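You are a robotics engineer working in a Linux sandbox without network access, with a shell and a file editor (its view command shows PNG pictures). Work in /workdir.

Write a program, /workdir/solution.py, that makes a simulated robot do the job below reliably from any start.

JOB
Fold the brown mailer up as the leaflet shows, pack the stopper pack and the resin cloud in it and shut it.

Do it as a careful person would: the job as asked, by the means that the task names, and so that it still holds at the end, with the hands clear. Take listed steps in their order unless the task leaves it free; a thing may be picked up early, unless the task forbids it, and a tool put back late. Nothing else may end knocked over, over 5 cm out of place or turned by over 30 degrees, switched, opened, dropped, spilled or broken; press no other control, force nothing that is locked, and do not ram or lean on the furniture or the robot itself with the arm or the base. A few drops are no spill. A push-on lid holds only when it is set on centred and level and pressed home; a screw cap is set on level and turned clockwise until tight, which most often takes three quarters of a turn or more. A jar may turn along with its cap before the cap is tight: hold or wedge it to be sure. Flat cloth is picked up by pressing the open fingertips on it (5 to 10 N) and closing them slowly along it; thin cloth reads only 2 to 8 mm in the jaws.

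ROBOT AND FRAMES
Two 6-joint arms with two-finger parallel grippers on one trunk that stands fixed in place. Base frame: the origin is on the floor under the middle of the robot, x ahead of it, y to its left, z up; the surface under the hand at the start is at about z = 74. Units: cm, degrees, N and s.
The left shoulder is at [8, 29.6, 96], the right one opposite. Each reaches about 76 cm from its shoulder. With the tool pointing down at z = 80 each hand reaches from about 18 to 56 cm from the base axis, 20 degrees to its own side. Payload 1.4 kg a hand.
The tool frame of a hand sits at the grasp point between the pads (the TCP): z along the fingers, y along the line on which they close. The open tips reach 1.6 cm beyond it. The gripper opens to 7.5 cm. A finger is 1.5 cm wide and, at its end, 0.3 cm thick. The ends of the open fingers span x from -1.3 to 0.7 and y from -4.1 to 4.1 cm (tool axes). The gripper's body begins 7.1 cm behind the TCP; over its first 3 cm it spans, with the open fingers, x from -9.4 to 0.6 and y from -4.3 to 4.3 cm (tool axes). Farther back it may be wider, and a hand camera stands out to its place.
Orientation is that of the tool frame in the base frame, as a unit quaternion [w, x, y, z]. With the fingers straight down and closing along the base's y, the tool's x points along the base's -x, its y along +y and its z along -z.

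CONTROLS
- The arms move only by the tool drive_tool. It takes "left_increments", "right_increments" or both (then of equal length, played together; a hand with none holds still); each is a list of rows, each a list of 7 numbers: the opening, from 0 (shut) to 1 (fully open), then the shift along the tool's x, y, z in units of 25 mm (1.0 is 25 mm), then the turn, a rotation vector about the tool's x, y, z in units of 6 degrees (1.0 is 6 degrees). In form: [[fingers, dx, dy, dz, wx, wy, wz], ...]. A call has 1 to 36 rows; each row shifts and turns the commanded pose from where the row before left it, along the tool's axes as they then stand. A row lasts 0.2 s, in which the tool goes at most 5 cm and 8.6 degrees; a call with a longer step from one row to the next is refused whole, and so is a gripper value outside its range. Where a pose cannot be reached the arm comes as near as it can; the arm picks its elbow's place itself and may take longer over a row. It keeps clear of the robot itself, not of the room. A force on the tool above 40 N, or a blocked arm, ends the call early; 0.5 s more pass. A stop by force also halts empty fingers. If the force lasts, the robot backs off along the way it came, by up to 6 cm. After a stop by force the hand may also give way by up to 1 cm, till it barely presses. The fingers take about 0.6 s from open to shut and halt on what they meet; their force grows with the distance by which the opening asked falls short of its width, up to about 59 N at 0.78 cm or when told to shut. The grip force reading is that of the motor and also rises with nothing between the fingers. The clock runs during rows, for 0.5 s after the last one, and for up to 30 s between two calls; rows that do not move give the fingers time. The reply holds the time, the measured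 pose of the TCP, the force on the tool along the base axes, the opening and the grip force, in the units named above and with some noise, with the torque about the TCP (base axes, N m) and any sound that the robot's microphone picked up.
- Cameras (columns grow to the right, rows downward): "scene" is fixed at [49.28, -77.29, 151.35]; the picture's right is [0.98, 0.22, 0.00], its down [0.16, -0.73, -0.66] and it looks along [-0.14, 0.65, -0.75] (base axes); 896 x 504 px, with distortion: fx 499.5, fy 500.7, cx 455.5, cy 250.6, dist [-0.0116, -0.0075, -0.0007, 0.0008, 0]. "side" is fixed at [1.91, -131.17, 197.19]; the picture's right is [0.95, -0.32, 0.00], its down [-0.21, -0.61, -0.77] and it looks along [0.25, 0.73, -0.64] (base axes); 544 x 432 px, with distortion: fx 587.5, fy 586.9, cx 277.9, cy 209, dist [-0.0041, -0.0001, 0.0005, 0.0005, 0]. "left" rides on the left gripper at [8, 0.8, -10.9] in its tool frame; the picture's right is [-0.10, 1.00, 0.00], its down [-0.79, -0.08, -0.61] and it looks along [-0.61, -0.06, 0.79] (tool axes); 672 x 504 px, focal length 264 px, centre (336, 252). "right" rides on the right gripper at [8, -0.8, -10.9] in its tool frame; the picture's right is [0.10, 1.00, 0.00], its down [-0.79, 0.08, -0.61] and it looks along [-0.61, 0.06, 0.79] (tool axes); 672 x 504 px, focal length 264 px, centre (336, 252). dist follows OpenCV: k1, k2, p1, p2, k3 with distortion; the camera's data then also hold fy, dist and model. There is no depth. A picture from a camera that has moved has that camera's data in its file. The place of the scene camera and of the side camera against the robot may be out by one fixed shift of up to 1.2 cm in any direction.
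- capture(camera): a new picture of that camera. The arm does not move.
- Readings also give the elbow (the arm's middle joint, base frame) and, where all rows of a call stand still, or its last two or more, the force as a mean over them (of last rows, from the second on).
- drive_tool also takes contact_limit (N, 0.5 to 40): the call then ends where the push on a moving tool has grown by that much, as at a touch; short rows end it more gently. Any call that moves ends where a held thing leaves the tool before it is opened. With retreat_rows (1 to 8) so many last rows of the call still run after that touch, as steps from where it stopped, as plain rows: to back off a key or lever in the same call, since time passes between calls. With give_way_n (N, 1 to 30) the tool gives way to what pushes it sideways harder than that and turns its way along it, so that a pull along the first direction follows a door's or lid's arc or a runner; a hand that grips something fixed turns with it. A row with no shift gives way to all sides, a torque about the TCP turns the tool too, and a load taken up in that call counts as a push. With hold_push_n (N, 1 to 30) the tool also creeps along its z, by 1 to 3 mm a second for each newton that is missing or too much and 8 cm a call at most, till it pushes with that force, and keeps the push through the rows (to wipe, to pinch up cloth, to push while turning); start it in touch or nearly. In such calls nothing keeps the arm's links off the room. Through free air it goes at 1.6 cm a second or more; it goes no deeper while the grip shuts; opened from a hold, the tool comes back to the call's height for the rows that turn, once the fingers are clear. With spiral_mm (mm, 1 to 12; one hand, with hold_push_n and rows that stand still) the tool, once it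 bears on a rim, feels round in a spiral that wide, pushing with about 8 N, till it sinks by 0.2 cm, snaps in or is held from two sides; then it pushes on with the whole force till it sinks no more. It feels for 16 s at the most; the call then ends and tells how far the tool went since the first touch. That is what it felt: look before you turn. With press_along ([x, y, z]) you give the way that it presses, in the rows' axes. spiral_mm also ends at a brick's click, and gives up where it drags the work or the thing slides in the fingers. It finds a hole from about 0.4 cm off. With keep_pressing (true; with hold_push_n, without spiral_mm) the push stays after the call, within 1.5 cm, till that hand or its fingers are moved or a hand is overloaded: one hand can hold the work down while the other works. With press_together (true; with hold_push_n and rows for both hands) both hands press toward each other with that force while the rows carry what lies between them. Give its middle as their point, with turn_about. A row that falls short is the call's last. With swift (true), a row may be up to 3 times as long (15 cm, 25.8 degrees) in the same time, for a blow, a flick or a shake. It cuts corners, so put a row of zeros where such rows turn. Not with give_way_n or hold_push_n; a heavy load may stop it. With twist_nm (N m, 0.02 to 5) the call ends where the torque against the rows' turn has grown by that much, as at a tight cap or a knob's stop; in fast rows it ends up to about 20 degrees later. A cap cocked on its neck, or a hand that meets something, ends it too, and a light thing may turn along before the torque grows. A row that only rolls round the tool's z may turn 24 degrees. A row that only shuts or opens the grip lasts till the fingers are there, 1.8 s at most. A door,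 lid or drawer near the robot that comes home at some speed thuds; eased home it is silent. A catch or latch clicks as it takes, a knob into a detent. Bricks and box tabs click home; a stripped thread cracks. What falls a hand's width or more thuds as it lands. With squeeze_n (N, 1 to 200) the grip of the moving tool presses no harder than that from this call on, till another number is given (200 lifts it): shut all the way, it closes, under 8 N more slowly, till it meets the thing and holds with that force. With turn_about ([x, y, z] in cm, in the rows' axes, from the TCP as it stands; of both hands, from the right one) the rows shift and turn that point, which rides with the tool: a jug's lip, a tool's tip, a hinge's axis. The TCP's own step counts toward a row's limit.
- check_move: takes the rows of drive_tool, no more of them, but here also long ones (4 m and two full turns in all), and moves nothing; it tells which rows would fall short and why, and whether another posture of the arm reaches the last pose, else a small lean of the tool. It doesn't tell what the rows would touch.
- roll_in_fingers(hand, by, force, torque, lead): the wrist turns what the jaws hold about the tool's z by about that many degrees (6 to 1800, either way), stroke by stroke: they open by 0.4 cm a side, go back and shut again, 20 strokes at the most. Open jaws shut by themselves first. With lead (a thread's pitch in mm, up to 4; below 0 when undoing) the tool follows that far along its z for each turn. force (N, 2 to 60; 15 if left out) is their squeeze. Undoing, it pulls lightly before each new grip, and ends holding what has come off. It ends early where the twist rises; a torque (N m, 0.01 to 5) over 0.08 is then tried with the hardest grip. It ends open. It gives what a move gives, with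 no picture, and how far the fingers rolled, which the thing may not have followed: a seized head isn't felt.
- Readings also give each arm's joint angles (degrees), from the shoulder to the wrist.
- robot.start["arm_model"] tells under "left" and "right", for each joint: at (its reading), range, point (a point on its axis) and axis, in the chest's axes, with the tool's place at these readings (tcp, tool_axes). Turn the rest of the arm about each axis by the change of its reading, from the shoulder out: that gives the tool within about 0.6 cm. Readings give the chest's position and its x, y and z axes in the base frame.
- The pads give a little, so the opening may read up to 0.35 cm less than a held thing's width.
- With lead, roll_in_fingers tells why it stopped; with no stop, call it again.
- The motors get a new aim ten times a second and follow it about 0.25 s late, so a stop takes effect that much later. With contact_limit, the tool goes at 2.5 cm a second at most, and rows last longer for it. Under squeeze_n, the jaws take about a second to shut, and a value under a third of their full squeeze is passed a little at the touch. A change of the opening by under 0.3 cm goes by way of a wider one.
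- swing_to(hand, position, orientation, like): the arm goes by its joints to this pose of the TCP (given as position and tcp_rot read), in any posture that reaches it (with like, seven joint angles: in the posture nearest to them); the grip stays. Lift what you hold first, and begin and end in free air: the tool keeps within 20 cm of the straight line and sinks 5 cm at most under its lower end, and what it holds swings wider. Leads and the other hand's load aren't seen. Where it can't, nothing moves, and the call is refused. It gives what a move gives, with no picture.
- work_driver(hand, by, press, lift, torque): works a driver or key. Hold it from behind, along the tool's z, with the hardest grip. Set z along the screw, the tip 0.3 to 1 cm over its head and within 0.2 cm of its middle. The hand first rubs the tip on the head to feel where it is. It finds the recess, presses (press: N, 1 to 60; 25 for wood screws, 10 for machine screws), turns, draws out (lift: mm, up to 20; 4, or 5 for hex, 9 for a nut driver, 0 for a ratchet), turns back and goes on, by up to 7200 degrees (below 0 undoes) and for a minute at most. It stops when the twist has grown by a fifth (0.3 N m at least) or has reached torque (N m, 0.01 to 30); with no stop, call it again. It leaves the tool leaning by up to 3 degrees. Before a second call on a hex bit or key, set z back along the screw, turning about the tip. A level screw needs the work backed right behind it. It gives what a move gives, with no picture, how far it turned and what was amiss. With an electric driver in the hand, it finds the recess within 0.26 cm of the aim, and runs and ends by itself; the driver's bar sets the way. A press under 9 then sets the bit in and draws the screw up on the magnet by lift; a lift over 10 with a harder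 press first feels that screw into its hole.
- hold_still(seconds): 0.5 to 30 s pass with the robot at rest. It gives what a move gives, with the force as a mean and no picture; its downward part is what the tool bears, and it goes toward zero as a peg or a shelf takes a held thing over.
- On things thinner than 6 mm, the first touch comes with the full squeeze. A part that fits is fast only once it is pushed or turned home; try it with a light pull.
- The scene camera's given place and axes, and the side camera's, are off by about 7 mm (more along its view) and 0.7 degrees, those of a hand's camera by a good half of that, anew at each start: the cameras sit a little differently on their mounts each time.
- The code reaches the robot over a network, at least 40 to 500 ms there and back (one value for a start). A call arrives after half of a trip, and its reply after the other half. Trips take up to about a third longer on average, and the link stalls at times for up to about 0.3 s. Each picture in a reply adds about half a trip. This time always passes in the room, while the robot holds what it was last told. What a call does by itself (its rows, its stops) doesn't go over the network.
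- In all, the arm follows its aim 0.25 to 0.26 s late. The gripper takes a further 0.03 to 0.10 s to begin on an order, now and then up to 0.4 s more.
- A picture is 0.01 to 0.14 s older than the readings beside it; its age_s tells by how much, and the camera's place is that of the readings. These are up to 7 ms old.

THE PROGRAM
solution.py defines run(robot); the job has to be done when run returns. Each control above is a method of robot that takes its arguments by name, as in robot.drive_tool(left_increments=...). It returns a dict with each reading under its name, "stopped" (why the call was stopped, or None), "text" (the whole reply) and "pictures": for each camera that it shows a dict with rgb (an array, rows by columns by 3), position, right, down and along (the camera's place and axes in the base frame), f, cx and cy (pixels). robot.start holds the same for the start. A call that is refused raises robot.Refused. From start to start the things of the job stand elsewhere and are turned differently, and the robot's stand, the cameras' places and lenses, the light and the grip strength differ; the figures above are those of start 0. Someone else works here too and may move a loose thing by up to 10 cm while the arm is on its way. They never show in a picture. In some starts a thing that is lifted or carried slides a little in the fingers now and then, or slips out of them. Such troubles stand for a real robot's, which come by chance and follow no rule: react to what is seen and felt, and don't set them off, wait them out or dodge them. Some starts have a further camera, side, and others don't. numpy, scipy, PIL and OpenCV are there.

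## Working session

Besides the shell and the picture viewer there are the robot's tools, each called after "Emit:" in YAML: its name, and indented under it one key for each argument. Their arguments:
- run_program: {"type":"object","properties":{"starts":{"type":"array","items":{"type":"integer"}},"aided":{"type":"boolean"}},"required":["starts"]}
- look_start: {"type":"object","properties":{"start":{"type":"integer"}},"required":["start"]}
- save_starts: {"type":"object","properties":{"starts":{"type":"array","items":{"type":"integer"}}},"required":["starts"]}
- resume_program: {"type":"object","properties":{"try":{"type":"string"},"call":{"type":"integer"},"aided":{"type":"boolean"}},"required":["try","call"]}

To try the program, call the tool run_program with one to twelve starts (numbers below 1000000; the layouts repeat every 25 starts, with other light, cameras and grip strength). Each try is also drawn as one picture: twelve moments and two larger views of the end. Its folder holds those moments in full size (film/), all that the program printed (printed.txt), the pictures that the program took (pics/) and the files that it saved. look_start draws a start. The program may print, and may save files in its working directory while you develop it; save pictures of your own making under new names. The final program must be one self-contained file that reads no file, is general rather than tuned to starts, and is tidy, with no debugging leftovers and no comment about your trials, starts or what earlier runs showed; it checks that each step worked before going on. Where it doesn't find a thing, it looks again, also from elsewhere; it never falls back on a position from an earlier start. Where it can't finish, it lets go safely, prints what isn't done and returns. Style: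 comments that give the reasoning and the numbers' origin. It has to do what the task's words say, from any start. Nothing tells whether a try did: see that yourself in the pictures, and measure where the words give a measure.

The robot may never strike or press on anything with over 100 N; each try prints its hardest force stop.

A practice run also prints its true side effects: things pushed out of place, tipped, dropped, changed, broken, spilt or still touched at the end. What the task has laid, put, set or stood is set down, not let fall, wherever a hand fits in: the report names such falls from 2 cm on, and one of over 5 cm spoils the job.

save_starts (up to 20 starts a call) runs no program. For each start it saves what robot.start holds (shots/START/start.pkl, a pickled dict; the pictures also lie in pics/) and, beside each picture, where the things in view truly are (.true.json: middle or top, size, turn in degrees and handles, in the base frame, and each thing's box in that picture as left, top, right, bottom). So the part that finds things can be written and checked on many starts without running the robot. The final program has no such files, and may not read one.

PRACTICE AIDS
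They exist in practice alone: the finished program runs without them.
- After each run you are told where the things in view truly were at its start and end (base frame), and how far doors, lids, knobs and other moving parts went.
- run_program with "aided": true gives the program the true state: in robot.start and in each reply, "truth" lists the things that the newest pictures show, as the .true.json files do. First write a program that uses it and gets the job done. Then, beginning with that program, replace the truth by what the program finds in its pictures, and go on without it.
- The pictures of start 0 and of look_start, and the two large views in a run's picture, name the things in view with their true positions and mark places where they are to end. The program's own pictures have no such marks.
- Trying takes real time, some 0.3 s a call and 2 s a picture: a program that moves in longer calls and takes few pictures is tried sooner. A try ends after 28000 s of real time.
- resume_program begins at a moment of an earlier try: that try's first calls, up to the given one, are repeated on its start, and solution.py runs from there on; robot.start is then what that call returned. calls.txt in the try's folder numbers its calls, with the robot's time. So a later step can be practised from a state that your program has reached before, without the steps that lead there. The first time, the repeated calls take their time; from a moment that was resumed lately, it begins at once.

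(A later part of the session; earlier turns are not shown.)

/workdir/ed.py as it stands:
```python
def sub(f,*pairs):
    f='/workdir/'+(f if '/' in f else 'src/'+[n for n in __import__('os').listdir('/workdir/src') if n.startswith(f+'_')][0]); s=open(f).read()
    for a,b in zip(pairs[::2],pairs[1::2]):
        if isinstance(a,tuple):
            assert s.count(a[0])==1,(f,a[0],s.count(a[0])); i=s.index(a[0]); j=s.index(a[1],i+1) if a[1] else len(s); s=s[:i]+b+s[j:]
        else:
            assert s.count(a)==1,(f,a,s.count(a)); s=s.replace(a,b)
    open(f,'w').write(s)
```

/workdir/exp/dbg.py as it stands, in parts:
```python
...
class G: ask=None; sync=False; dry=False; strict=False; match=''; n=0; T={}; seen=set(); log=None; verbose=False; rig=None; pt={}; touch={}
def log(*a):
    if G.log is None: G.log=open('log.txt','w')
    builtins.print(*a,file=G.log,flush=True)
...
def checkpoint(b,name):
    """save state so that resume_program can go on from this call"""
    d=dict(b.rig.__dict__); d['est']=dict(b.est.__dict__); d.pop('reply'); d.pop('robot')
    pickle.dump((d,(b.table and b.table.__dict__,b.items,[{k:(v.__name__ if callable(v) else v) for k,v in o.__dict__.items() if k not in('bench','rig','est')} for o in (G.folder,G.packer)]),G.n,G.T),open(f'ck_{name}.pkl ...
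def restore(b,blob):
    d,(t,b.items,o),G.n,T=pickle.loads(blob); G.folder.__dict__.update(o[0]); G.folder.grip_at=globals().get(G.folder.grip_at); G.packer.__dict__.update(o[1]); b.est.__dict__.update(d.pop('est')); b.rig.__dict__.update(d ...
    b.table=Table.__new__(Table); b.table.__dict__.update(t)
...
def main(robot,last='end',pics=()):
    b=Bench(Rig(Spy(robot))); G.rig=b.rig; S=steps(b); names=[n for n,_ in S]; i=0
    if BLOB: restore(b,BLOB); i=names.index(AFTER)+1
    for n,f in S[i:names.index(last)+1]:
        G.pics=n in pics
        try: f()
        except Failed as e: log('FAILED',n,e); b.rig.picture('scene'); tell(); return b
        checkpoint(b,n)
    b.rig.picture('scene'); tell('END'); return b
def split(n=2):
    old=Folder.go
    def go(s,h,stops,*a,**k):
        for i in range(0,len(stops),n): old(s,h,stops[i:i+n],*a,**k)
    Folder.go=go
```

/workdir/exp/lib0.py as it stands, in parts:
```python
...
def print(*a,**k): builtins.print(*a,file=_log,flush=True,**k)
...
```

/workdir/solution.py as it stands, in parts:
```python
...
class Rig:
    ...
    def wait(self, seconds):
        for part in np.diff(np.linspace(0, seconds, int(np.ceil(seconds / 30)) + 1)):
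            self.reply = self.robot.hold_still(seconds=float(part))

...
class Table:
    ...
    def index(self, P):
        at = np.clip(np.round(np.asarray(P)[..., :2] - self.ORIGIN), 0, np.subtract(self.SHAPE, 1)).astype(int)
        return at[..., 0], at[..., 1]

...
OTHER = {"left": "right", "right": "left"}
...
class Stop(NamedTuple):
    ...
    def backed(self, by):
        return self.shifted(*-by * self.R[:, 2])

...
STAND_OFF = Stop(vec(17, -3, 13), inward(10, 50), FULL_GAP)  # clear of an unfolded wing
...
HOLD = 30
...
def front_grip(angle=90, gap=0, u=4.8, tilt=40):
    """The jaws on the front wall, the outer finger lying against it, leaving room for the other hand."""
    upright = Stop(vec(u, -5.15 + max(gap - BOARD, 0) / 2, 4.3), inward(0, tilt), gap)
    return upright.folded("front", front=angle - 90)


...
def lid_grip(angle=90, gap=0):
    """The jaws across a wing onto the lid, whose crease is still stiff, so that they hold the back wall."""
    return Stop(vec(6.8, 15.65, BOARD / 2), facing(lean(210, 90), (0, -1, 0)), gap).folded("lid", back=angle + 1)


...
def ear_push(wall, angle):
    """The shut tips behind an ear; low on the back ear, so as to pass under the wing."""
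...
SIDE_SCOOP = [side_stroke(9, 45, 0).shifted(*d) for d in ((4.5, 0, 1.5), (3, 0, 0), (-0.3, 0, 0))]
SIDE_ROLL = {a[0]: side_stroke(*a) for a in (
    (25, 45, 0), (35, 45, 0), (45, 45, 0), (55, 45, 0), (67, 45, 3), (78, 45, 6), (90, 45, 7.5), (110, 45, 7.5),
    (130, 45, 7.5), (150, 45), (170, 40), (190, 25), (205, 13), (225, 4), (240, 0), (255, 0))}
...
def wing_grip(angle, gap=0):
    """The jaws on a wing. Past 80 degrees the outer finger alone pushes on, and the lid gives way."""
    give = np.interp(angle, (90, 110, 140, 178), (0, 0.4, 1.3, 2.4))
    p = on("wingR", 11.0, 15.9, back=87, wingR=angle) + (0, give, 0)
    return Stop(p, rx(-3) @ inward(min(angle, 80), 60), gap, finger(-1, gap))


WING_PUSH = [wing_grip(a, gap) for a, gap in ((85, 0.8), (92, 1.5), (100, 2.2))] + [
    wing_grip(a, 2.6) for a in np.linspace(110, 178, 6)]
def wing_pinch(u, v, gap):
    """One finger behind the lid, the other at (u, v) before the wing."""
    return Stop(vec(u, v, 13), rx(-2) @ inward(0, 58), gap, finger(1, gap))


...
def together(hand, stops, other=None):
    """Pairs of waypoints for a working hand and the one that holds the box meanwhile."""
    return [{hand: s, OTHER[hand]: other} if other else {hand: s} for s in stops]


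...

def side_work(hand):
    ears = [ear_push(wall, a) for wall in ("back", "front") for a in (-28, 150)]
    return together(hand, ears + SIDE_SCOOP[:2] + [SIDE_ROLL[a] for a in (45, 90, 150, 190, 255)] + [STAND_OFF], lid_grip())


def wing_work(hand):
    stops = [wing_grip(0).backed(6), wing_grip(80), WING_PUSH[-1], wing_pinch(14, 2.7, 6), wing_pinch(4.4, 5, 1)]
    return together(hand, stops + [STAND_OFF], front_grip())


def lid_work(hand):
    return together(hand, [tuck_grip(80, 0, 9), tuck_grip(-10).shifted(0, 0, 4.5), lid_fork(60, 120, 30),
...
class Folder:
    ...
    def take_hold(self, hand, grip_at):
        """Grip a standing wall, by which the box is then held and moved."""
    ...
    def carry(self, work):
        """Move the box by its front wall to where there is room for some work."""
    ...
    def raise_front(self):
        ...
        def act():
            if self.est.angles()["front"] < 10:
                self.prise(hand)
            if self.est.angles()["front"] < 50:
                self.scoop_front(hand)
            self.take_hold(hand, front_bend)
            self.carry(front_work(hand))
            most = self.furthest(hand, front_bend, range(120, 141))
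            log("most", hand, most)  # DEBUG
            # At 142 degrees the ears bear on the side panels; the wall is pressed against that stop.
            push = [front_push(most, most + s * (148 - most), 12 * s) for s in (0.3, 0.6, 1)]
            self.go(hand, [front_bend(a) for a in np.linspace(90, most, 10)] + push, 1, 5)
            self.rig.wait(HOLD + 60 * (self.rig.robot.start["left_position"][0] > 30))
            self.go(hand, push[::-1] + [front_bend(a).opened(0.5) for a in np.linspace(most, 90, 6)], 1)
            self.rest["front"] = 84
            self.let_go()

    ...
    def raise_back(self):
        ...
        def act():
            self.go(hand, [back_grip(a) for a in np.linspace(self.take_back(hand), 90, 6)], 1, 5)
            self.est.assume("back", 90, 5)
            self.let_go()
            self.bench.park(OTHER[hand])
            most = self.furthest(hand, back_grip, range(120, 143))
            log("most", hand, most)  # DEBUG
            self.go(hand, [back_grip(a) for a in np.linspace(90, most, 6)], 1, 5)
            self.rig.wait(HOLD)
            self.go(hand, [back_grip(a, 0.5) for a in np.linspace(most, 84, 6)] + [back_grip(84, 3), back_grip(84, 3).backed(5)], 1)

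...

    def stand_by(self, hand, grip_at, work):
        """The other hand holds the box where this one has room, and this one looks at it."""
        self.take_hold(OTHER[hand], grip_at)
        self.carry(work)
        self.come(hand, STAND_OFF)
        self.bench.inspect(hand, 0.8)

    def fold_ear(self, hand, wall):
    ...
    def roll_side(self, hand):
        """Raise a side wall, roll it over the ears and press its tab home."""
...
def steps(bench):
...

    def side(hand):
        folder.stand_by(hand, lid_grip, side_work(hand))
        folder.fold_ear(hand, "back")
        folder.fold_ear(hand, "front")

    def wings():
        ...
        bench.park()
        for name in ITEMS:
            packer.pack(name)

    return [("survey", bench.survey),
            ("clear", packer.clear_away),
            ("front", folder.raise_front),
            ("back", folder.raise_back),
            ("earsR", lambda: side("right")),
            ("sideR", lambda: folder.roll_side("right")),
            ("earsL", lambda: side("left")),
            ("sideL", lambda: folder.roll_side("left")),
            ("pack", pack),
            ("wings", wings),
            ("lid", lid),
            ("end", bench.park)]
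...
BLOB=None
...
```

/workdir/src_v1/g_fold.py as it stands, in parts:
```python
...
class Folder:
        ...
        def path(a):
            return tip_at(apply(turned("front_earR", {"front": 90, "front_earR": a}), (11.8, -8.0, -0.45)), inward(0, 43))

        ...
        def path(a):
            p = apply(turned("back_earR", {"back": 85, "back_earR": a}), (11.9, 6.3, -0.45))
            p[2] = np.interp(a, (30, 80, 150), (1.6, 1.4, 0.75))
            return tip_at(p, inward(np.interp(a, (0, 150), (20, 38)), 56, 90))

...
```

```bash
cd /workdir && cat brief ll lg; ./ll 65/2 back | cut -c1-220 | head -70
```

```text
#!/usr/bin/env python3
# brief run: one line per start
import sys,glob,re
for d in sorted(glob.glob(f'/workdir/runs/{int(sys.argv[1]):03d}_*'),key=lambda d:int(d.split('start')[1])):
    o=[]; cur=None
    for l in open(d+'/log.txt'):
        l=l.strip(); w=l.split()
        if l.startswith('CHECK'): o.append(f'@{w[1]}:{w[3]}'); t=w[5]
        elif l.startswith('== fold'): cur=w[2]
        elif 'STATE' in l and cur:
            m=re.search(' '+cur+r':(-?\d+)~\d+(\(.*?\))?',l)
            if m and (len(o)<1 or o[-1]!=m[1]+(m[2] or '')): o.append(m[1]+(m[2] or ''))
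        elif l.startswith('failed'): o.append('F:'+('stop' if 'force' in l else 'reach' if 'reach' in l else ' '.join(w[-3:])))
        elif l.startswith('FAILED'): o.append(l[:90])
        elif 'relocate' in l: o.append('reloc')
        elif 'left the tool' in l: o.append('lost')
        elif 'click' in l: o.append('click')
        elif l.startswith('grip to'): pass
        elif 'leant' in l or 'blocked' in l: o.append('LEANT')
        elif l.startswith('grip'): o.append('g'+w[2][0]+w[3])
        elif l.startswith('slide'): o.append('S')
        elif l.startswith(('route','in box')): o.append(l.replace(' ','')[:24])
    print(d.split('start')[1]+':',' '.join(o))
#!/bin/bash
# ll run/start from to : waypoints with truth on one line
V=1 /workdir/lg "$@" | sed -E 's/TRUE \[[^]]*\]//; s/>> stopped in (row [0-9]+) \((.)[a-z]* hand\): the (held thing|force).*/>>\1 \2 \3/' | cut -c1-170 | paste -sd' ' | sed 's/ \.\([0-9]\)/\n\1/g; s/  */ /g'
#!/usr/bin/env python3
# lg [run number] [from checkpoint] [to checkpoint]; V=1 shows waypoints
import sys,re,glob,os
a=sys.argv[1:]+['']*3
n,_,st=a[0].partition('/')
d=sorted(glob.glob(f'/workdir/runs/{int(n):03d}_start'+(st or '*') if n.isdigit() else '/workdir/runs/*_start'+(st or '*')))[-1]; on=not a[1]; out='#### '+os.path.basename(d)
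for l in open(d+'/log.txt'):
    l=re.sub(r' +',' ',re.sub(r'\[ +','[',l.strip())).replace('_ear','E').replace('. ',' ').replace('.]',']').replace('np.float64','') if not l.startswith('   .') else '.'+re.sub(r' +',' ',re.sub(r'\[ +','[',l[4:].strip()))
    if l.startswith('CHECKPOINT'):
        n=l.split(); on=on or n[1]==a[1]
        if on: out+=f'\n@{n[1]} {n[3]} t={float(n[5]):.0f}'
        if n[1]==a[2]: break
    elif on and (l[0]!='.' or os.environ.get('V')): out+=(' ' if l[:2]=='==' and out.split('\n')[-1][0]=='@' else '\n')+l[:260].replace('STATE ','')
print(out)
#### 065_start2 @back 127 t=362
128 l [16.6 7.1 15. ] off [-0.1 0.2 0.1] F [0 -5 0] g 4.0 -69.0 0 back=81 backEL=-5 front=83 innerR?3 130 47.3 -0.2 -69 err -0.9 -0.2 0 m 151/160
131 l [6.8 6.5 10.6] off [-0. 0.1 0.4] F [3 -4 2] g 3.5 -69.0 0 back=81 backEL=-5 front=83 innerR?3
134 l [6.8 5. 10.6] off [-0.2 0.3 0.4] F [-2 5 -1] g 0.2 -70.0 0 back=89 backEL=-5 front=83 innerR?3 spot [47 -0 -69] -> [48 0 -80] 18 -17
137 r [17. -3. 13.] off [0.4 -0.2 -0.1] F [-2 -6 0] g 7.2 -81.0 0 back=90 backEL=-5 front?83 139 48.6 -0.8 -80 err -0.2 -0.1 1 m 167/180 == fold backER 0
140 r [11.2 7.4 1.6] off [0.5 -0. -0.1] F [0 1 -1] g 0.0 -81.0 0 back=90 backEL=-5 front?83
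142 r [5.9 3. 0.8] off [0.7 -0.2 -0.2] F [5 -7 5] g 0.0 -82.0 0 back=88 backEL=-5 backER=129 front=83
145 r [14.1 0.5 4.3] off [0.4 -0.1 -0.3] F [0 5 -3] g 0.0 -82.0 0 back=88 backEL=-5 backER=75 front?83
147 r [17. -3. 13.] off [0.3 -0.2 -0.2] F [-1 -2 -3] g 7.5 -82.0 0 back=88 backEL=-5 backER?75 front?83 150 47.7 -0.4 -81 err -0.4 -0.2 1 backER:83~3(75?) m 187/194 == fold frontER 0
151 r [11.1 -7.2 3. ] off [0.1 -0.1 0.1] F [0 0 3] g 0.0 -82.0 0 back=88 backEL=-5 backER=75 front=83
153 r [5.8 -3.2 3. ] off [0.5 -0.4 -0.3] F [1 5 -2] g 0.0 -80.0 0 back=93 backEL=-5 backER=75 front=100
156 r [13.8 -2.4 6.7] off [0.3 -0.2 -0.4] F [-1 -2 -2] g 0.0 -79.0 0 back=92 backEL=-5 backER=75 front?100
158 r [17. -3. 13.] off [0.3 -0. -0.5] F [2 5 -1] g 7.5 -79.0 0 back=92 backEL=-6 backER?75 front?100 160 49.3 -0.1 -78 err -0.6 -0.2 1 frontER:7~1(1) m 189/221 == fold frontER 1
161 r [11.2 -7.2 3. ] off [0.3 -0.2 0.1] F [0 2 1] g 0.0 -79.0 0 back=92 backEL=-6 backER=75 front=84
163 r [5.8 -3.2 3. ] off [0.7 -0.5 -0.5] F [2 6 -2] g 0.0 -78.0 0 back=93 backEL=-6 backER=74 front=107 frontER=5
166 r [13.8 -2.4 6.7] off [0.1 -0.2 -0.4] F [0 4 -3] g 0.0 -79.0 0 back=92 backEL=-6 backER=74 front?107
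168 r [17. -3. 13.] off [0.4 -0.2 -0.4] F [-2 -5 -1] g 7.5 -79.0 0 back=92 backEL=-6 backER?74 front?107 170 49.6 -0.1 -78 err -0.5 -0.1 1 frontER:79~4(0) m 198/228 == fold frontER 2
171 r [11.2 -7.2 3. ] off [0.2 -0. 0.2] F [1 0 2] g 0.0 -79.0 0 back=92 backEL=-6 backER=74 front=84
173 r [5.8 -3.2 3. ] off [0.7 -0.6 -0.5] F [1 5 -1] g 0.0 -78.0 0 back=93 backEL=-6 backER=74 front=108 frontER=5
176 r [13.8 -2.4 6.7] off [0.2 -0.3 -0.3] F [-2 -2 -2] g 0.0 -79.0 0 back=92 backEL=-6 backER=74 front?108
178 r [17. -3. 13.] off [0.5 -0.3 -0.4] F [3 7 0] g 7.5 -79.0 0 back=92 backEL=-6 backER?74 front?108 180 49.6 -0.1 -78 err -0.5 -0.1 1 frontER:82~4(0) m 204/228 == fold frontER 3
181 r [11.2 -7.2 3. ] off [0.3 -0.2 -0. ] F [1 2 2] g 0.0 -79.0 0 back=92 backEL=-6 backER=74 front=84
183 r [5.8 -3.2 3. ] off [0.8 -0.6 -0.5] F [1 8 -2] g 0.0 -78.0 0 back=93 backEL=-6 backER=74 front=107 frontER=5
186 r [13.8 -2.4 6.7] off [0.2 -0.4 -0.3] F [-1 0 -3] g 0.0 -79.0 0 back=92 backEL=-6 backER=74 front?107
188 r [17. -3. 13.] off [0.5 -0.5 -0.4] F [1 1 0] g 7.5 -79.0 0 back=92 backEL=-6 backER?74 front?107 190 49.5 -0.1 -78 err -0.6 -0.1 1 frontER:80~4(0) m 202/229 FAILED earsR the crease 'frontER' does not stay folded -79
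```

```bash
cd /workdir && cat src/c_model.py | head -90; cat src/d_fit.py src/e_state.py
```

```text
BOARD = 0.3


def build_panels():
    """The blank lying flat: u to its right, v toward the lid, origin under the floor's middle.

    name -> (parent, point on the crease, way the panel sticks out, outline, free edges)."""
    def mirrored(half):
        return half + [(-u, v) for u, v in half[::-1]]

    def both_ends(half):
        return half + [(u, -v) for u, v in half[::-1]]

    notch = [(1.05 * cosd(a), -11.4 + 1.05 * sind(a)) for a in (0, 36, 72)]
    corner = [(5.2 + 2 * cosd(a), 25.0 + 2 * sind(a)) for a in (0, 30, 60, 90)]
    panels = {
        "floor": (None, (0, 0), (0, 1), mirrored([(8.84, -5.15), (8.84, 5.15)]), []),
        "front": ("floor", (0, -5.15), (0, -1), mirrored([(8.6, -5.15), (8.6, -11.4)] + notch), range(1, 8)),
        "back": ("floor", (0, 5.15), (0, 1), mirrored([(8.6, 5.15), (8.6, 11.45)]), []),
        "lid": ("back", (0, 11.45), (0, 1), mirrored([(7.7, 11.45), (7.7, 21.43)]), []),
        "tuck": ("lid", (0, 21.43), (0, 1), mirrored([(7.2, 21.43)] + corner), range(9)),
    }
    ear = [(8.5, 5.32), (12.7, 5.32), (13.0, 5.7), (13.0, 9.8), (10.6, 11.0), (8.5, 11.12)]
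    wing = [(7.7, 11.6), (8.6, 11.7), (10.0, 12.4), (11.5, 13.8), (12.9, 15.9), (12.9, 18.8), (7.7, 20.9)]
    for side, s in (("L", -1), ("R", 1)):
        for name, parent, outline, free in (
                ("front_ear", "front", [(u, -v) for u, v in ear], range(5)),
                ("back_ear", "back", ear, range(5)),
                ("wing", "lid", wing, range(6)),
                ("outer", "floor", both_ends([(8.84, 5.15), (15.14, 5.15)]), (0, 2)),
                ("top", "outer" + side, both_ends([(15.14, 4.8), (15.81, 4.8)]), (0, 2)),
                ("inner", "top" + side, both_ends([(15.81, 4.77), (21.9, 4.5)]), range(3))):
            panels[name + side] = (parent, (s * outline[0][0], 0), (s, 0), [(s * u, v) for u, v in outline], free)
    return {name: (parent, vec(*at, BOARD / 2), vec(*out, 0), np.array(outline, float), list(free))
            for name, (parent, at, out, outline, free) in panels.items()}


PANELS = build_panels()
CREASES = list(PANELS)[1:]


def panel_poses(angles):
    """For each panel the motion from its flat place to its folded one (box frame)."""
    poses = {}
    for name, (parent, at, out, _, _) in PANELS.items():
        if parent is None:
            poses[name] = np.eye(4)
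        else:
            R = rot((out[1], -out[0], 0), angles.get(name, 0.0))
            poses[name] = poses[parent] @ pose(at - R @ at, R)
    return poses


def inside(outline, pts):
    """Which points lie in a polygon."""
    a, b = outline[:, None], np.roll(outline, -1, 0)[:, None]
    x, y = pts[:, 0], pts[:, 1]
    spans = (a[..., 1] > y) != (b[..., 1] > y)
    cross = a[..., 0] + (y - a[..., 1]) * (b[..., 0] - a[..., 0]) / (b[..., 1] - a[..., 1] + 1e-12)
    return (spans & (x < cross)).sum(0) % 2 == 1


def edge_samples(name, spacing=0.45):
    """Points along a panel's outline, their outward normals, and the panel beyond (-1 at a cut edge)."""
    outline, free = PANELS[name][3:]
    following = np.roll(outline, -1, 0)
    turn = np.sign(np.sum(outline[:, 0] * following[:, 1] - outline[:, 1] * following[:, 0]))
    pts, normals, cut = [], [], []
    for i, (a, b) in enumerate(zip(outline, following)):
        n = int(np.linalg.norm(b - a) / spacing)
        d = unit(b - a)
        for k in range(n):
            pts.append((*(a + (b - a) * (k + 0.5) / n), BOARD / 2))
            normals.append((turn * d[1], -turn * d[0], 0))
            cut.append(i in free)
    pts, normals, cut = np.array(pts), np.array(normals), np.array(cut)
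    covers = np.array([inside(panel[3], pts + 0.2 * normals) for panel in PANELS.values()])
    use = cut | covers.any(0)
    return pts[use], normals[use], np.where(cut, -1, covers.argmax(0))[use]


EDGES = {name: edge_samples(name) for name in PANELS}


def block(xs, ys, zs):
    return np.array([(x, y, z) for x in xs for y in ys for z in zs], float)




# Where a hand's camera sits on the tool, from the task's figures (mean of the given camera data).
CAMERA_MOUNT = {"left": pose((8.0, 0.78, -10.93), from_rotvec((-28.41, -31.38, 91.76))),
                "right": pose((8.0, -0.78, -10.93), from_rotvec((-30.57, -27.71, 81.14)))}
TIP_MARK = vec(0.42, 0.2, 1.56)  # the corner of a fingertip that ends its outline in the picture


def log_colours(rgb, blur=0.8):
    return np.log(cv2.GaussianBlur(rgb.astype(np.float32), (0, 0), blur) + 8.0)


def sample(image, uv):
    uv = np.asarray(uv, np.float32)
    flat = uv.reshape(-1, 1, 2) if uv.ndim == 2 else uv
    out = cv2.remap(image, flat, None, cv2.INTER_LINEAR, borderMode=cv2.BORDER_REPLICATE)
    return out[:, 0] if uv.ndim == 2 else out


def fingertip_pixel(pic, guess):
    """End of the dark finger that enters the window round the guess from below, or None."""
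    zoom, half = 4, 30
    x0, y0 = np.round(guess).astype(int) - half
    grey = pic.rgb[y0:y0 + 2 * half, x0:x0 + 2 * half, 0].astype(np.float32)
    grey = cv2.resize(cv2.GaussianBlur(grey, (0, 0), 0.5), None, fx=zoom, fy=zoom, interpolation=cv2.INTER_CUBIC)
    light, dark = np.percentile(grey, 60), np.percentile(grey, 2)
    found = None
    for _ in range(2):
        mask = cv2.morphologyEx((grey < 0.55 * light + 0.45 * dark).astype(np.uint8), cv2.MORPH_OPEN,
                                cv2.getStructuringElement(cv2.MORPH_ELLIPSE, (13, 13)))
        labels = cv2.connectedComponents(mask)[1]
        bottom = labels[-1][labels[-1] > 0]
        if not len(bottom):
            return None
        ys, xs = np.nonzero(labels == np.bincount(bottom).argmax())
        top = ys.min()
        end = ys < top + 3 * zoom
        width = np.count_nonzero(ys == top + 8 * zoom) / zoom
        if top < 6 * zoom or not 7 < width < 16:
            return None
        x = int(xs[end].mean())
        around = grey[top - 5 * zoom:top - 2 * zoom, max(x - 6 * zoom, 0):x + 6 * zoom]
        light, dark = np.median(around), np.median(grey[ys, xs][ys < top + 12 * zoom])
        if light < 1.4 * dark or around.min() < 0.75 * light:
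            return None
        found = vec(x0 + (xs[end].mean() + 0.5) / zoom - 0.5, y0 + top / zoom - 0.5)
    return found


def mount_shift(pic, hand, gap):
    """How far the camera sits off its nominal place, from where it sees both open fingertips."""
    marks = np.array([TIP_MARK * (1, s, 1) + (0, s * gap / 2, 0) for s in (-1, 1)])
    seen = [fingertip_pixel(pic, uv) for uv in pic.project(marks, CAMERA_MOUNT[hand])]
    if any(uv is None for uv in seen):
        return None

    def error(shift):
        return (pic.project(marks, pose(shift) @ CAMERA_MOUNT[hand]) - seen).ravel()

    fit = least_squares(error, np.zeros(3))
    return fit.x if np.abs(fit.fun).max() < 2.0 and np.linalg.norm(fit.x) < 1.8 else None


def hidden_by_panels(pts, owners, eye, poses):
    """Which points (box frame) lie behind another panel as seen from the eye."""
    hidden = np.zeros(len(pts), bool)
    for k, name in enumerate(PANELS):
        back = inv(poses[name])
        p, e = apply(back, pts), apply(back, eye)
        hp, he = p[:, 2] - BOARD / 2, e[2] - BOARD / 2
        test = (hp * he < 0) & (np.abs(hp) > 0.2) & (owners != k)
        if test.any():
            hit = p[test] + (e - p[test]) * (hp[test] / (hp[test] - he))[:, None]
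            hidden[test] |= inside(PANELS[name][3], hit)
    return hidden


def chroma(rgb, blur):
    """Red against green, green against blue, and brightness, all as logarithms."""
    logs = log_colours(rgb, blur)
    return logs[..., 0] - logs[..., 1], logs[..., 1] - logs[..., 2], logs.mean(2)


def table_tint(pictures):
    """The table's chroma in one camera: a common one with the card's, 0.11 redder and yellower, beside it."""
    counts = 0
    for pic in pictures:
        red, yellow, light = chroma(pic.rgb, 1.5)
        use = light > np.percentile(light, 90) - 0.6
        counts += np.histogram2d(red[use], yellow[use], 70, [(-0.2, 0.5)] * 2)[0]
    counts = cv2.GaussianBlur(counts, (0, 0), 1.2)
    pairs = counts[:-11, :-11] * counts[11:, 11:]
    return (np.array(np.unravel_index(pairs.argmax(), pairs.shape)) + 0.5) / 100 - 0.2


class View:
    """A picture made ready for finding things; pieces are the convex parts of the robot that hide them."""

    def __init__(self, pic, tint, pieces):
        self.pic, self.tint = pic, tint
        red, yellow, light = chroma(pic.rgb, 0.8)
        # Brightness, and brownness weighted up since shadows leave it alone (table 0, card 0.5).
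        self.features = np.dstack([light, 3 * (red - tint[0]) + 1.5 * (yellow - tint[1])]).astype(np.float32)
        self.blocked = np.zeros((pic.h, pic.w), np.uint8)
        for piece, margin in pieces:
            P = apply(inv(pic.T), piece)
            ahead, behind = P[P[:, 2] > 1][:, None], P[P[:, 2] <= 1]
            if len(ahead):
                cut = ahead + (behind - ahead) * ((ahead[..., 2] - 1) / (ahead[..., 2] - behind[:, 2]))[..., None]
                P = np.vstack([*ahead, *cut])
                hull = cv2.convexHull(pic.pixels(P).astype(np.int32))
                cv2.fillConvexPoly(self.blocked, hull, 1)
                width = 2 * margin * pic.f[0] / max(np.linalg.norm(P, axis=1).mean(), 5.0)
                cv2.polylines(self.blocked, [hull], True, 1, int(width) + 4)

    def coloured(self, kind):
        """Where the picture has the colour of the table, the card or one of the items."""
        red, yellow, light = chroma(self.pic.rgb, 1.5 if kind in ("table", "card") else 0.8)
        red, yellow, light = red - self.tint[0], yellow - self.tint[1], light - np.percentile(light, 90)
        if kind == "table":
            return (np.abs(red) < 0.055) & (yellow > -0.055) & (yellow < 0.16) & (light > -0.9)
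        if kind == "card":
            return (red > 0.055) & (red < 0.3) & (np.abs(yellow - red) < 0.1) & (light > -1.3)
        if kind == "resin cloud":
            return (red < -0.2) & (yellow < -0.1) & (light > -1.3)
        return (yellow < -0.2) & (red > 0.07 + 0.35 * yellow) & (red - yellow > np.clip(-0.6 * light, 0, 0.55))

    def shows(self, uv):
        ok = (uv > 4).all(1) & (uv < (self.pic.w - 5, self.pic.h - 5)).all(1)
        at = uv[ok].astype(int)
        ok[ok] = self.blocked[at[:, 1], at[:, 0]] == 0
        return ok

    def visible_edges(self, camera, angles):
        """Points on the cut edges and outline folds that a camera (its pose in the box frame) sees."""
        poses, eye = panel_poses(angles), camera[:3, 3]
        eyes = np.array([apply(inv(T), eye) for T in poses.values()])
        parts = []
        for k, name in enumerate(PANELS):
            pts, normals, beyond = EDGES[name]
            facing = (eyes[k] - pts)[:, 2] / np.linalg.norm(eyes[k] - pts, axis=1)
            use = ((beyond < 0) | (eyes[beyond, 2] * facing < 0)) & (np.abs(facing) > 0.15)
            local, out = (pts + np.sign(facing)[:, None] * UP * BOARD / 2)[use], normals[use]
            parts.append((np.full(len(local), k), local,
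                          *(apply(poses[name], local + d) for d in (0, -0.45 * out, 0.1 * np.cross(UP, out)))))
        owner, local, P, within, along = (np.concatenate(a) for a in zip(*parts))
        uv = self.pic.project(P, camera)
        tangent = self.pic.project(along, camera) - uv
        normal = tangent[:, ::-1] * (1, -1) / (np.linalg.norm(tangent, axis=1, keepdims=True) + 1e-9)
        normal *= np.sign(np.sum(normal * (uv - self.pic.project(within, camera)), 1))[:, None]
        ok = self.shows(uv) & (apply(inv(camera), P)[:, 2] > 2.0)
        ok &= ~hidden_by_panels(P, owner, eye, poses) & ~hidden_by_panels(within, owner, eye, poses)
        return owner[ok], local[ok], uv[ok], normal[ok]

    def edge_scores(self, uv, normal, reach):
        """Along each normal: how much each place looks like the end of an even cardboard face."""
        steps = np.arange(-reach - 7, reach + 8)
        at = uv[:, None] + steps[:, None] * normal[:, None]
        f = sample(self.features, at)
        n = len(steps)

        def shifted(k):
            return f[:, 7 + k:n - 7 + k]

        step = np.linalg.norm(shifted(1) - shifted(-1) + 0.5 * (shifted(2) - shifted(-2)), axis=2)
        rough = np.linalg.norm(shifted(-6) - shifted(-3), axis=2)
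        darker = np.maximum(shifted(-4)[..., 0] - shifted(-1)[..., 0], 0) * (shifted(1)[..., 0] > shifted(-1)[..., 0])
        brown = np.clip((shifted(-3)[..., 1] + shifted(-4)[..., 1]) * 2.85 - 1.05, 0.02, 1)
        free = sample(self.blocked, at)[:, 7:n - 7] == 0
        return step / (step + 0.25) * np.exp(-(rough / 0.3) ** 2 - (darker / 0.1) ** 2) * brown * free


def fit_edges(view, camera, angles, prior, reaches, start):
    """Fit a change x (camera pose in the box frame, then crease angles) to the edges in a view.

    Returns x, its covariance, and for each panel how many edge points matched and were expected."""
    def place(x):
        return nudged(camera, x), {name: angles[name] + d for name, d in zip(CREASES, x[6:])}

    x = start
    info = firm = np.linalg.inv(prior)
    matched, expected = np.zeros(len(PANELS)), np.zeros(len(PANELS))
    for reach in reaches:
        owner, local, uv, normal = view.visible_edges(*place(x))
        if not len(owner):
            break
        scores = view.edge_scores(uv, normal, reach)
        # The three best peaks on each normal stay candidates, placed to a fraction of a pixel.
        before, mid, after = scores[:, :-2], scores[:, 1:-1], scores[:, 2:]
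        peaks = np.where((mid >= before) & (mid > after) & (mid > 0.15), mid, 0)
        fine = np.clip((after - before) / (2 * (2 * mid - before - after) + 1e-9), -0.5, 0.5)
        best = np.argsort(-peaks, 1)[:, :3]
        peaks = np.take_along_axis(peaks, best, 1)
        spots = np.take_along_axis(np.arange(1 - reach, reach) + fine, best, 1)

        def offsets(x):
            moved, folded = place(x)
            poses = np.array(list(panel_poses(folded).values()))
            P = np.einsum("nij,nj->ni", poses[owner, :3, :3], local) + poses[owner, :3, 3]
            return np.sum((view.pic.project(P, moved) - uv) * normal, 1)

        J = np.array([offsets(x + 0.01 * e) / 0.01 for e in np.eye(len(x))]).T
        dx = np.zeros(len(x))
        for scale in np.maximum(reach * vec(0.8, 0.6, 0.45, 0.3, 0.22, 0.15), 1.0):
            w = peaks ** 2 * np.exp(-0.5 * ((spots - (J @ dx)[:, None]) / scale) ** 2)
            total = w.sum(1)
            target = (w * spots).sum(1) / (total + 1e-12)
            # Neighbouring points share their errors, so each counts a sixth.
            weight = total / (total + 0.03) / scale ** 2 / 6
            info = J.T @ (J * weight[:, None]) + firm
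            dx = np.linalg.solve(info, J.T @ (weight * target) - firm @ x)
        x = x + dx
        hit = ((np.abs(spots - (J @ dx)[:, None]) < 1.8) & (peaks > 0.2)).any(1)
        matched, expected = np.bincount(owner, hit, len(PANELS)), np.bincount(owner, None, len(PANELS))
    return x, np.linalg.inv(info), dict(zip(PANELS, matched)), dict(zip(PANELS, expected))


TABLE_Z = 74.0
# Spread of an arm's errors: joint zeros (degrees), then the hand's and the base's seat (cm, degrees).
ARM_SPREAD = vec(1.3, 1.3, 1.3, 2.0, 2.0, 2.0, 0.15, 0.15, 0.15, 0.5, 0.5, 0.5, 0.25, 0.25, 0.4, 0.4, 0.4, 0.3)
ARM_PLAY = vec(0.12, 0.12, 0.1, 0.3, 0.3, 0.3)  # what is left from pose to pose (backlash)
FIXED_CAMERA_SPREAD = vec(1.2, 1.2, 1.2, 0.8, 0.8, 0.8)


class Estimate:
    """One Kalman filter over the arms' and cameras' errors and the mailer's pose and creases."""

    def __init__(self):
        spreads = {"left": ARM_SPREAD, "right": ARM_SPREAD, "scene": FIXED_CAMERA_SPREAD,
                   "side": FIXED_CAMERA_SPREAD, "play": ARM_PLAY, "box": vec(2, 2, 0.01, 0.02, 0.02, 4)}
        spreads.update({name: vec(0.1) for name in CREASES})
        self.at, n = {}, 0
        for name, spread in spreads.items():
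            self.at[name] = slice(n, n + len(spread))
            n += len(spread)
        self.x = np.zeros(n)
        self.P = np.diag(np.concatenate(list(spreads.values())) ** 2)
        self.mount = dict(CAMERA_MOUNT)

    def assume(self, name, value, spread):
        """Forget what was known of one part and start it afresh."""
        s = self.at[name]
        self.x[s] = value
        self.P[s, :] = self.P[:, s] = 0
        self.P[s, s] = np.diag(np.atleast_1d(spread) ** 2.0)

    def assume_box(self, T, cm, deg):
        self.assume("box", (T[0, 3], T[1, 3], 0, 0, 0, atan2d(T[1, 0], T[0, 0])), (cm, cm, 0.01, 0.02, 0.02, deg))

    def loosen(self, name, spread):
        """Allow for one part having moved."""
        s = self.at[name]
        self.P[s, s] += np.diag(np.atleast_1d(spread) ** 2.0)

    def box(self, x=None):
        b = (self.x if x is None else x)[self.at["box"]]
        return pose(b[:3] + TABLE_Z * UP, rz(b[5]) @ from_rotvec((b[3], b[4], 0)))

    def angles(self):
        return {name: self.x[self.at[name]][0] for name in CREASES}

    def spread(self, name):
        return np.sqrt(np.diag(self.P)[self.at[name]])

    @staticmethod
    def error_model(hand, T):
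        """How each of an arm's errors moves the tool at a read pose."""
        _, points, axes = arm_chain(hand, joints_for(hand, T)[0])
        p, R, O = T[:3, 3], T[:3, :3], np.zeros((3, 3))
        joints = np.hstack([np.radians(np.cross(axes, p - points)), axes]).T
        lever = np.radians(np.cross(np.eye(3), p - ARM_BASE[hand])).T
        return np.hstack([joints, np.block([[R, O], [O, R]]), np.block([[np.eye(3), lever], [O, np.eye(3)]])])

    def true_pose(self, hand, read):
        return nudged(read, self.error_model(hand, read) @ self.x[self.at[hand]])

    def read_pose(self, hand, true):
        """The reading at which the tool truly stands at a pose."""
        read = true
        for _ in range(2):
            read = nudged(true, -self.error_model(hand, read) @ self.x[self.at[hand]])
        return read

    def see(self, view, least=0.55, tries=None):
        """Learn from a view.

        tries lists other first guesses ({crease or "box": value}); the best fit is taken.
        Returns per panel the edge points matched and expected, or None if too few match."""
        name, read = view.pic.camera, view.pic.read
        self.assume("play", 0, ARM_PLAY)
        model = self.error_model(name, read) if name in HANDS else None

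        def camera(x):
            if model is None:
                return inv(self.box(x)) @ nudged(read, x[self.at[name]])
            return inv(self.box(x)) @ nudged(read, model @ x[self.at[name]] + x[self.at["play"]]) @ self.mount[name]

        n = len(self.x)
        now = camera(self.x)
        G = np.zeros((6 + len(CREASES), n))
        G[6:, n - len(CREASES):] = np.eye(len(CREASES))
        for part in (name, "play", "box"):
            for i in range(n)[self.at[part]]:
                G[:6, i] = pose_change(now, camera(self.x + 1e-3 * np.eye(n)[i])) / 1e-3
        S = G @ self.P @ G.T + 1e-8 * np.eye(len(G))
        # Search as far along the edges' normals as the present doubt about the pose calls for.
        doubt = np.sqrt(np.diag(S))
        far = view.pic.f[0] * (doubt[:3].max() / np.linalg.norm(now[:3, 3]) + np.radians(doubt[3:6].max()))
        far = max(far, view.pic.f[0] * np.radians(doubt[6:].max()) * 8 / np.linalg.norm(now[:3, 3]))
        reaches = [r for r in (40, 25, 14) if r < 2.5 * far and (model is not None or r < 20)] + [8, 5, 4, 4]
        best = None
        for guess in tries or [{}]:
            x = self.x.copy()
            for part, value in guess.items():
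                x[self.at[part]] = value
            start = np.concatenate([pose_change(now, camera(x)), (x - self.x)[-len(CREASES):]])
            fit = fit_edges(view, now, self.angles(), S, reaches, start)
            matched, expected = sum(fit[2].values()), sum(fit[3].values())
            merit = matched - 0.5 * expected - 0.5 * fit[0] @ np.linalg.solve(S, fit[0])
            if best is None or merit > best[0]:
                best = (merit, matched, expected, fit)
        _, matched, expected, (y, after, *counts) = best
        trace_fit(self, name, view, now, y, matched, expected)  # DEBUG
        if matched < max(25, least * expected):
            return None
        K = self.P @ G.T @ np.linalg.inv(S)
        step = K @ y
        # A second pass makes up for the curvature of large corrections.
        step = step + K[:, :6] @ (y[:6] - pose_change(now, camera(self.x + step)))
        self.x = self.x + step
        self.P = self.P - K @ (S - after) @ K.T
        self.P = (self.P + self.P.T) / 2
        return counts
```

```bash
cd /workdir && cat > mk <<'EOF'
#!/bin/bash
# mk exp.py [checkpoint.pkl ...]
cd /workdir; cat src/*.py exp/dbg.py > solution.py
e=$1; shift
python3 - "$@" >> solution.py <<'PY'
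import sys,re,os
o={}
for p in sys.argv[1:]:
    name=p.split('ck_')[1][:-4]
    t=[float(l.split()[5]) for l in open(os.path.dirname(p)+'/log.txt') if l.startswith('CHECKPOINT '+name+' ')][-1]
    o[t]=(name,open(p,'rb').read())
print('BLOBS='+repr(o))
PY
cat $e >> solution.py; python3 -m py_compile solution.py
EOF
python3 - <<'EOF'
from ed import sub
sub('exp/dbg.py',"    if BLOB: restore(b,BLOB); i=names.index(AFTER)+1\n","    if BLOBS: AFTER,BLOB=BLOBS[min(BLOBS,key=lambda t:abs(t-robot.start['clock']))]; restore(b,BLOB); i=names.index(AFTER)+1\n")
sub('k',"self.rig.wait(HOLD + 60 * (self.rig.robot.start[\"left_position\"][0] > 30))","self.rig.wait(HOLD)",
'''        self.take_hold(OTHER[hand], grip_at)
        self.carry(work)
''','''        self.take_hold(OTHER[hand], grip_at)
        self.carry(together(hand, stops + [STAND_OFF], grip_at()))
''',"def stand_by(self, hand, grip_at, work):","def stand_by(self, hand, grip_at, stops):")
sub('h','''def side_work(hand):
    ears = [ear_push(wall, a) for wall in ("back", "front") for a in (-28, 150)]
    return together(hand, ears + SIDE_SCOOP[:2] + [SIDE_ROLL[a] for a in (45, 90, 150, 190, 255)] + [STAND_OFF], lid_grip())


def wing_work(hand):
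    stops = [wing_grip(0).backed(6), wing_grip(80), WING_PUSH[-1], wing_pinch(14, 2.7, 6), wing_pinch(4.4, 5, 1)]
    return together(hand, stops + [STAND_OFF], front_grip())


''','''EAR_WORK = [ear_push(wall, a) for wall in ("back", "front") for a in (-28, 150)]
SIDE_WORK = SIDE_SCOOP[:2] + [SIDE_ROLL[a] for a in (45, 90, 150, 190, 255)]
WING_WORK = [wing_grip(0).backed(6), wing_grip(80), WING_PUSH[-1], wing_pinch(14, 2.7, 6), wing_pinch(4.4, 5, 1)]


''')
sub('l','''    def side(hand):
        folder.stand_by(hand, lid_grip, side_work(hand))
        folder.fold_ear(hand, "back")
        folder.fold_ear(hand, "front")
''','''    def ears(hand, grip_at):
        folder.stand_by(hand, grip_at, EAR_WORK)
        folder.fold_ear(hand, "back")
        folder.fold_ear(hand, "front")

    def side(hand, grip_at):
        folder.stand_by(hand, grip_at, SIDE_WORK)
        folder.roll_side(hand)
''',"wing_work(hand)","WING_WORK",
'''            ("earsR", lambda: side("right")),
            ("sideR", lambda: folder.roll_side("right")),
            ("earsL", lambda: side("left")),
            ("sideL", lambda: folder.roll_side("left")),
''','''            ("earsR", lambda: ears("right", front_grip)),
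            ("earsL", lambda: ears("left", lid_grip)),
            ("sideL", lambda: side("left", lid_grip)),
            ("sideR", lambda: side("right", front_grip)),
''')
EOF
cat > exp/e1.py <<'EOF'
def run(robot):
    G.sync=True; main(robot,pics=('earsR','earsL','sideR','sideL','wings','lid'))
EOF
ls runs | tail -4; ./mk exp/e1.py runs/065_start{2,3,23}/ck_back.pkl; grep -h "CHECKPOINT back" runs/065*/log.txt
```

```text
064_start3
065_start2
065_start23
065_start3
CHECKPOINT back call 127 clock 362.4
CHECKPOINT back call 194 clock 515.1
CHECKPOINT back call 233 clock 549.4
```

Emit:
resume_program:
  try: "065_start2"
  call: 127
  aided: true

```text
start 2: the program ran to its end; ended at 672 s after 198 calls; force stops 0; side effects: mailer lid is still touched; mailer right dust is still touched; picture: runs/066_start2/film.png
truly, at the start (base frame, cm): brown mailer middle [47.2, -2.8, 74.2], turned -55.0 degrees; stopper pack middle [42.5, -36.8, 75.0], turned 175.0 degrees; brown mailer inside top [47.5, -2.6, 74.3], turned -55.0 degrees; resin cloud middle [41.0, 30.4, 74.9], turned -33.0 degrees; brown mailer left inner wall middle [36.3, 12.6, 74.2], turned to -0.0 degrees (shut 90.0, open 0.0); brown mailer left wall top middle [38.3, 9.8, 74.2], turned to -0.0 degrees (shut 90.0, open 0.0); brown mailer left outer wall middle [40.3, 7.0, 74.2], turned to 0.0 degrees (shut 90.0, open 0.0); brown mailer left front ear middle [34.4, 1.3, 74.2], turned to -0.0 degrees (shut 90.0, open 0.0); brown mailer left back ear middle [47.7, 10.7, 74.2], turned to -0.0 degrees (shut 90.0, open 0.0); brown mailer front wall middle [40.5, -7.6, 74.2], turned to -0.0 degrees (shut 90.0, open 0.0); brown mailer left lid wing middle [54.9, 14.8, 74.2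], turned to -0.0 degrees (shut 90.0, open 0.0); brown mailer back wall middle [54.0, 2.0, 74.2], turned to -0.0 degrees (shut 90.0, open 0.0); brown mailer right front ear middle [46.7, -16.3, 74.2], turned to -0.0 degrees (shut 90.0, open 0.0); brown mailer lid middle [60.7, 6.7, 74.2], turned to -0.0 degrees (shut 90.0, open 0.0); brown mailer right outer wall middle [54.1, -12.6, 74.2], turned to 0.0 degrees (shut 90.0, open 0.0); brown mailer right wall top middle [56.1, -15.5, 74.2], turned to -0.0 degrees (shut 90.0, open 0.0)
truly, at the end (base frame, cm): brown mailer middle [48.5, 0.1, 74.3], turned -88.0 degrees; stopper pack middle [42.5, -36.8, 75.0], turned 175.0 degrees; brown mailer inside top [48.9, 0.1, 74.4], turned -88.0 degrees; resin cloud middle [40.8, 37.5, 74.9], turned 12.0 degrees; brown mailer right lid wing middle [54.1, -9.8, 85.5], turned to -1.3 degrees (shut 90.0, open 0.0); brown mailer right back ear middle [51.9, -8.9, 77.3], turned to 74.5 degrees (shut 90.0, open 0.0); brown mailer lid middle [53.6, 0.2, 85.6], turned to 2.1 degrees (shut 90.0, open 0.0); brown mailer left wall top middle [47.9, 13.0, 79.6], turned to 26.8 degrees (shut 90.0, open 0.0); brown mailer left inner wall middle [48.0, 10.4, 81.4], turned to 74.1 degrees (shut 90.0, open 0.0); brown mailer tuck flap middle [53.4, 0.1, 93.4], turned to -0.0 degrees (shut 90.0, open 0.0); brown mailer back wall middle [53.7, 0.3, 77.5], turned to 88.7 degrees (shut 90.0, open 0.0); brown mailer right front ear middle [44.6, -8.5, 77.8], turned to 92.7 degrees (shut 90.0, open 0.0); brown mailer left lid wing middle [53.2, 10.2, 85.7], turned to -0.8 degrees (shut 90.0, open 0.0); brown mailer right outer wall middle [49.0, -11.9, 74.2], turned to 0.6 degrees (shut 90.0,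 open 0.0); brown mailer right wall top middle [49.1, -15.4, 74.2], turned to 0.6 degrees (shut 90.0, open 0.0); brown mailer left front ear middle [43.7, 9.1, 77.9], turned to 69.0 degrees (shut 90.0, open 0.0)
truly, parts that move: brown mailer left inner wall turns from 90 (shut) to 0 (open) degrees: -0 at the start, -0 to 127.5 on the way, 74.1 at the end; brown mailer left wall top turns from 90 (shut) to 0 (open) degrees: -0 at the start, -5.1 to 70.5 on the way, 26.8 at the end; brown mailer left outer wall turns from 90 (shut) to 0 (open) degrees: 0 at the start, 0 to 91.1 on the way, 50.3 at the end; brown mailer left front ear turns from 90 (shut) to 0 (open) degrees: -0 at the start, -8.4 to 110.5 on the way, 69 at the end; brown mailer left back ear turns from 90 (shut) to 0 (open) degrees: -0 at the start, -18.3 to 141.1 on the way, 85.1 at the end; brown mailer front wall turns from 90 (shut) to 0 (open) degrees: -0 at the start, -0 to 140.5 on the way, 67.6 at the end; brown mailer left lid wing turns from 90 (shut) to 0 (open) degrees: -0 at the start, -0.8 to 0.5 on the way, -0.8 at the end; brown mailer back wall turns from 90 (shut) to 0 (open) degrees: -0 at the start, -0.3 to 139.6 on the way, 88.7 at the end
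```

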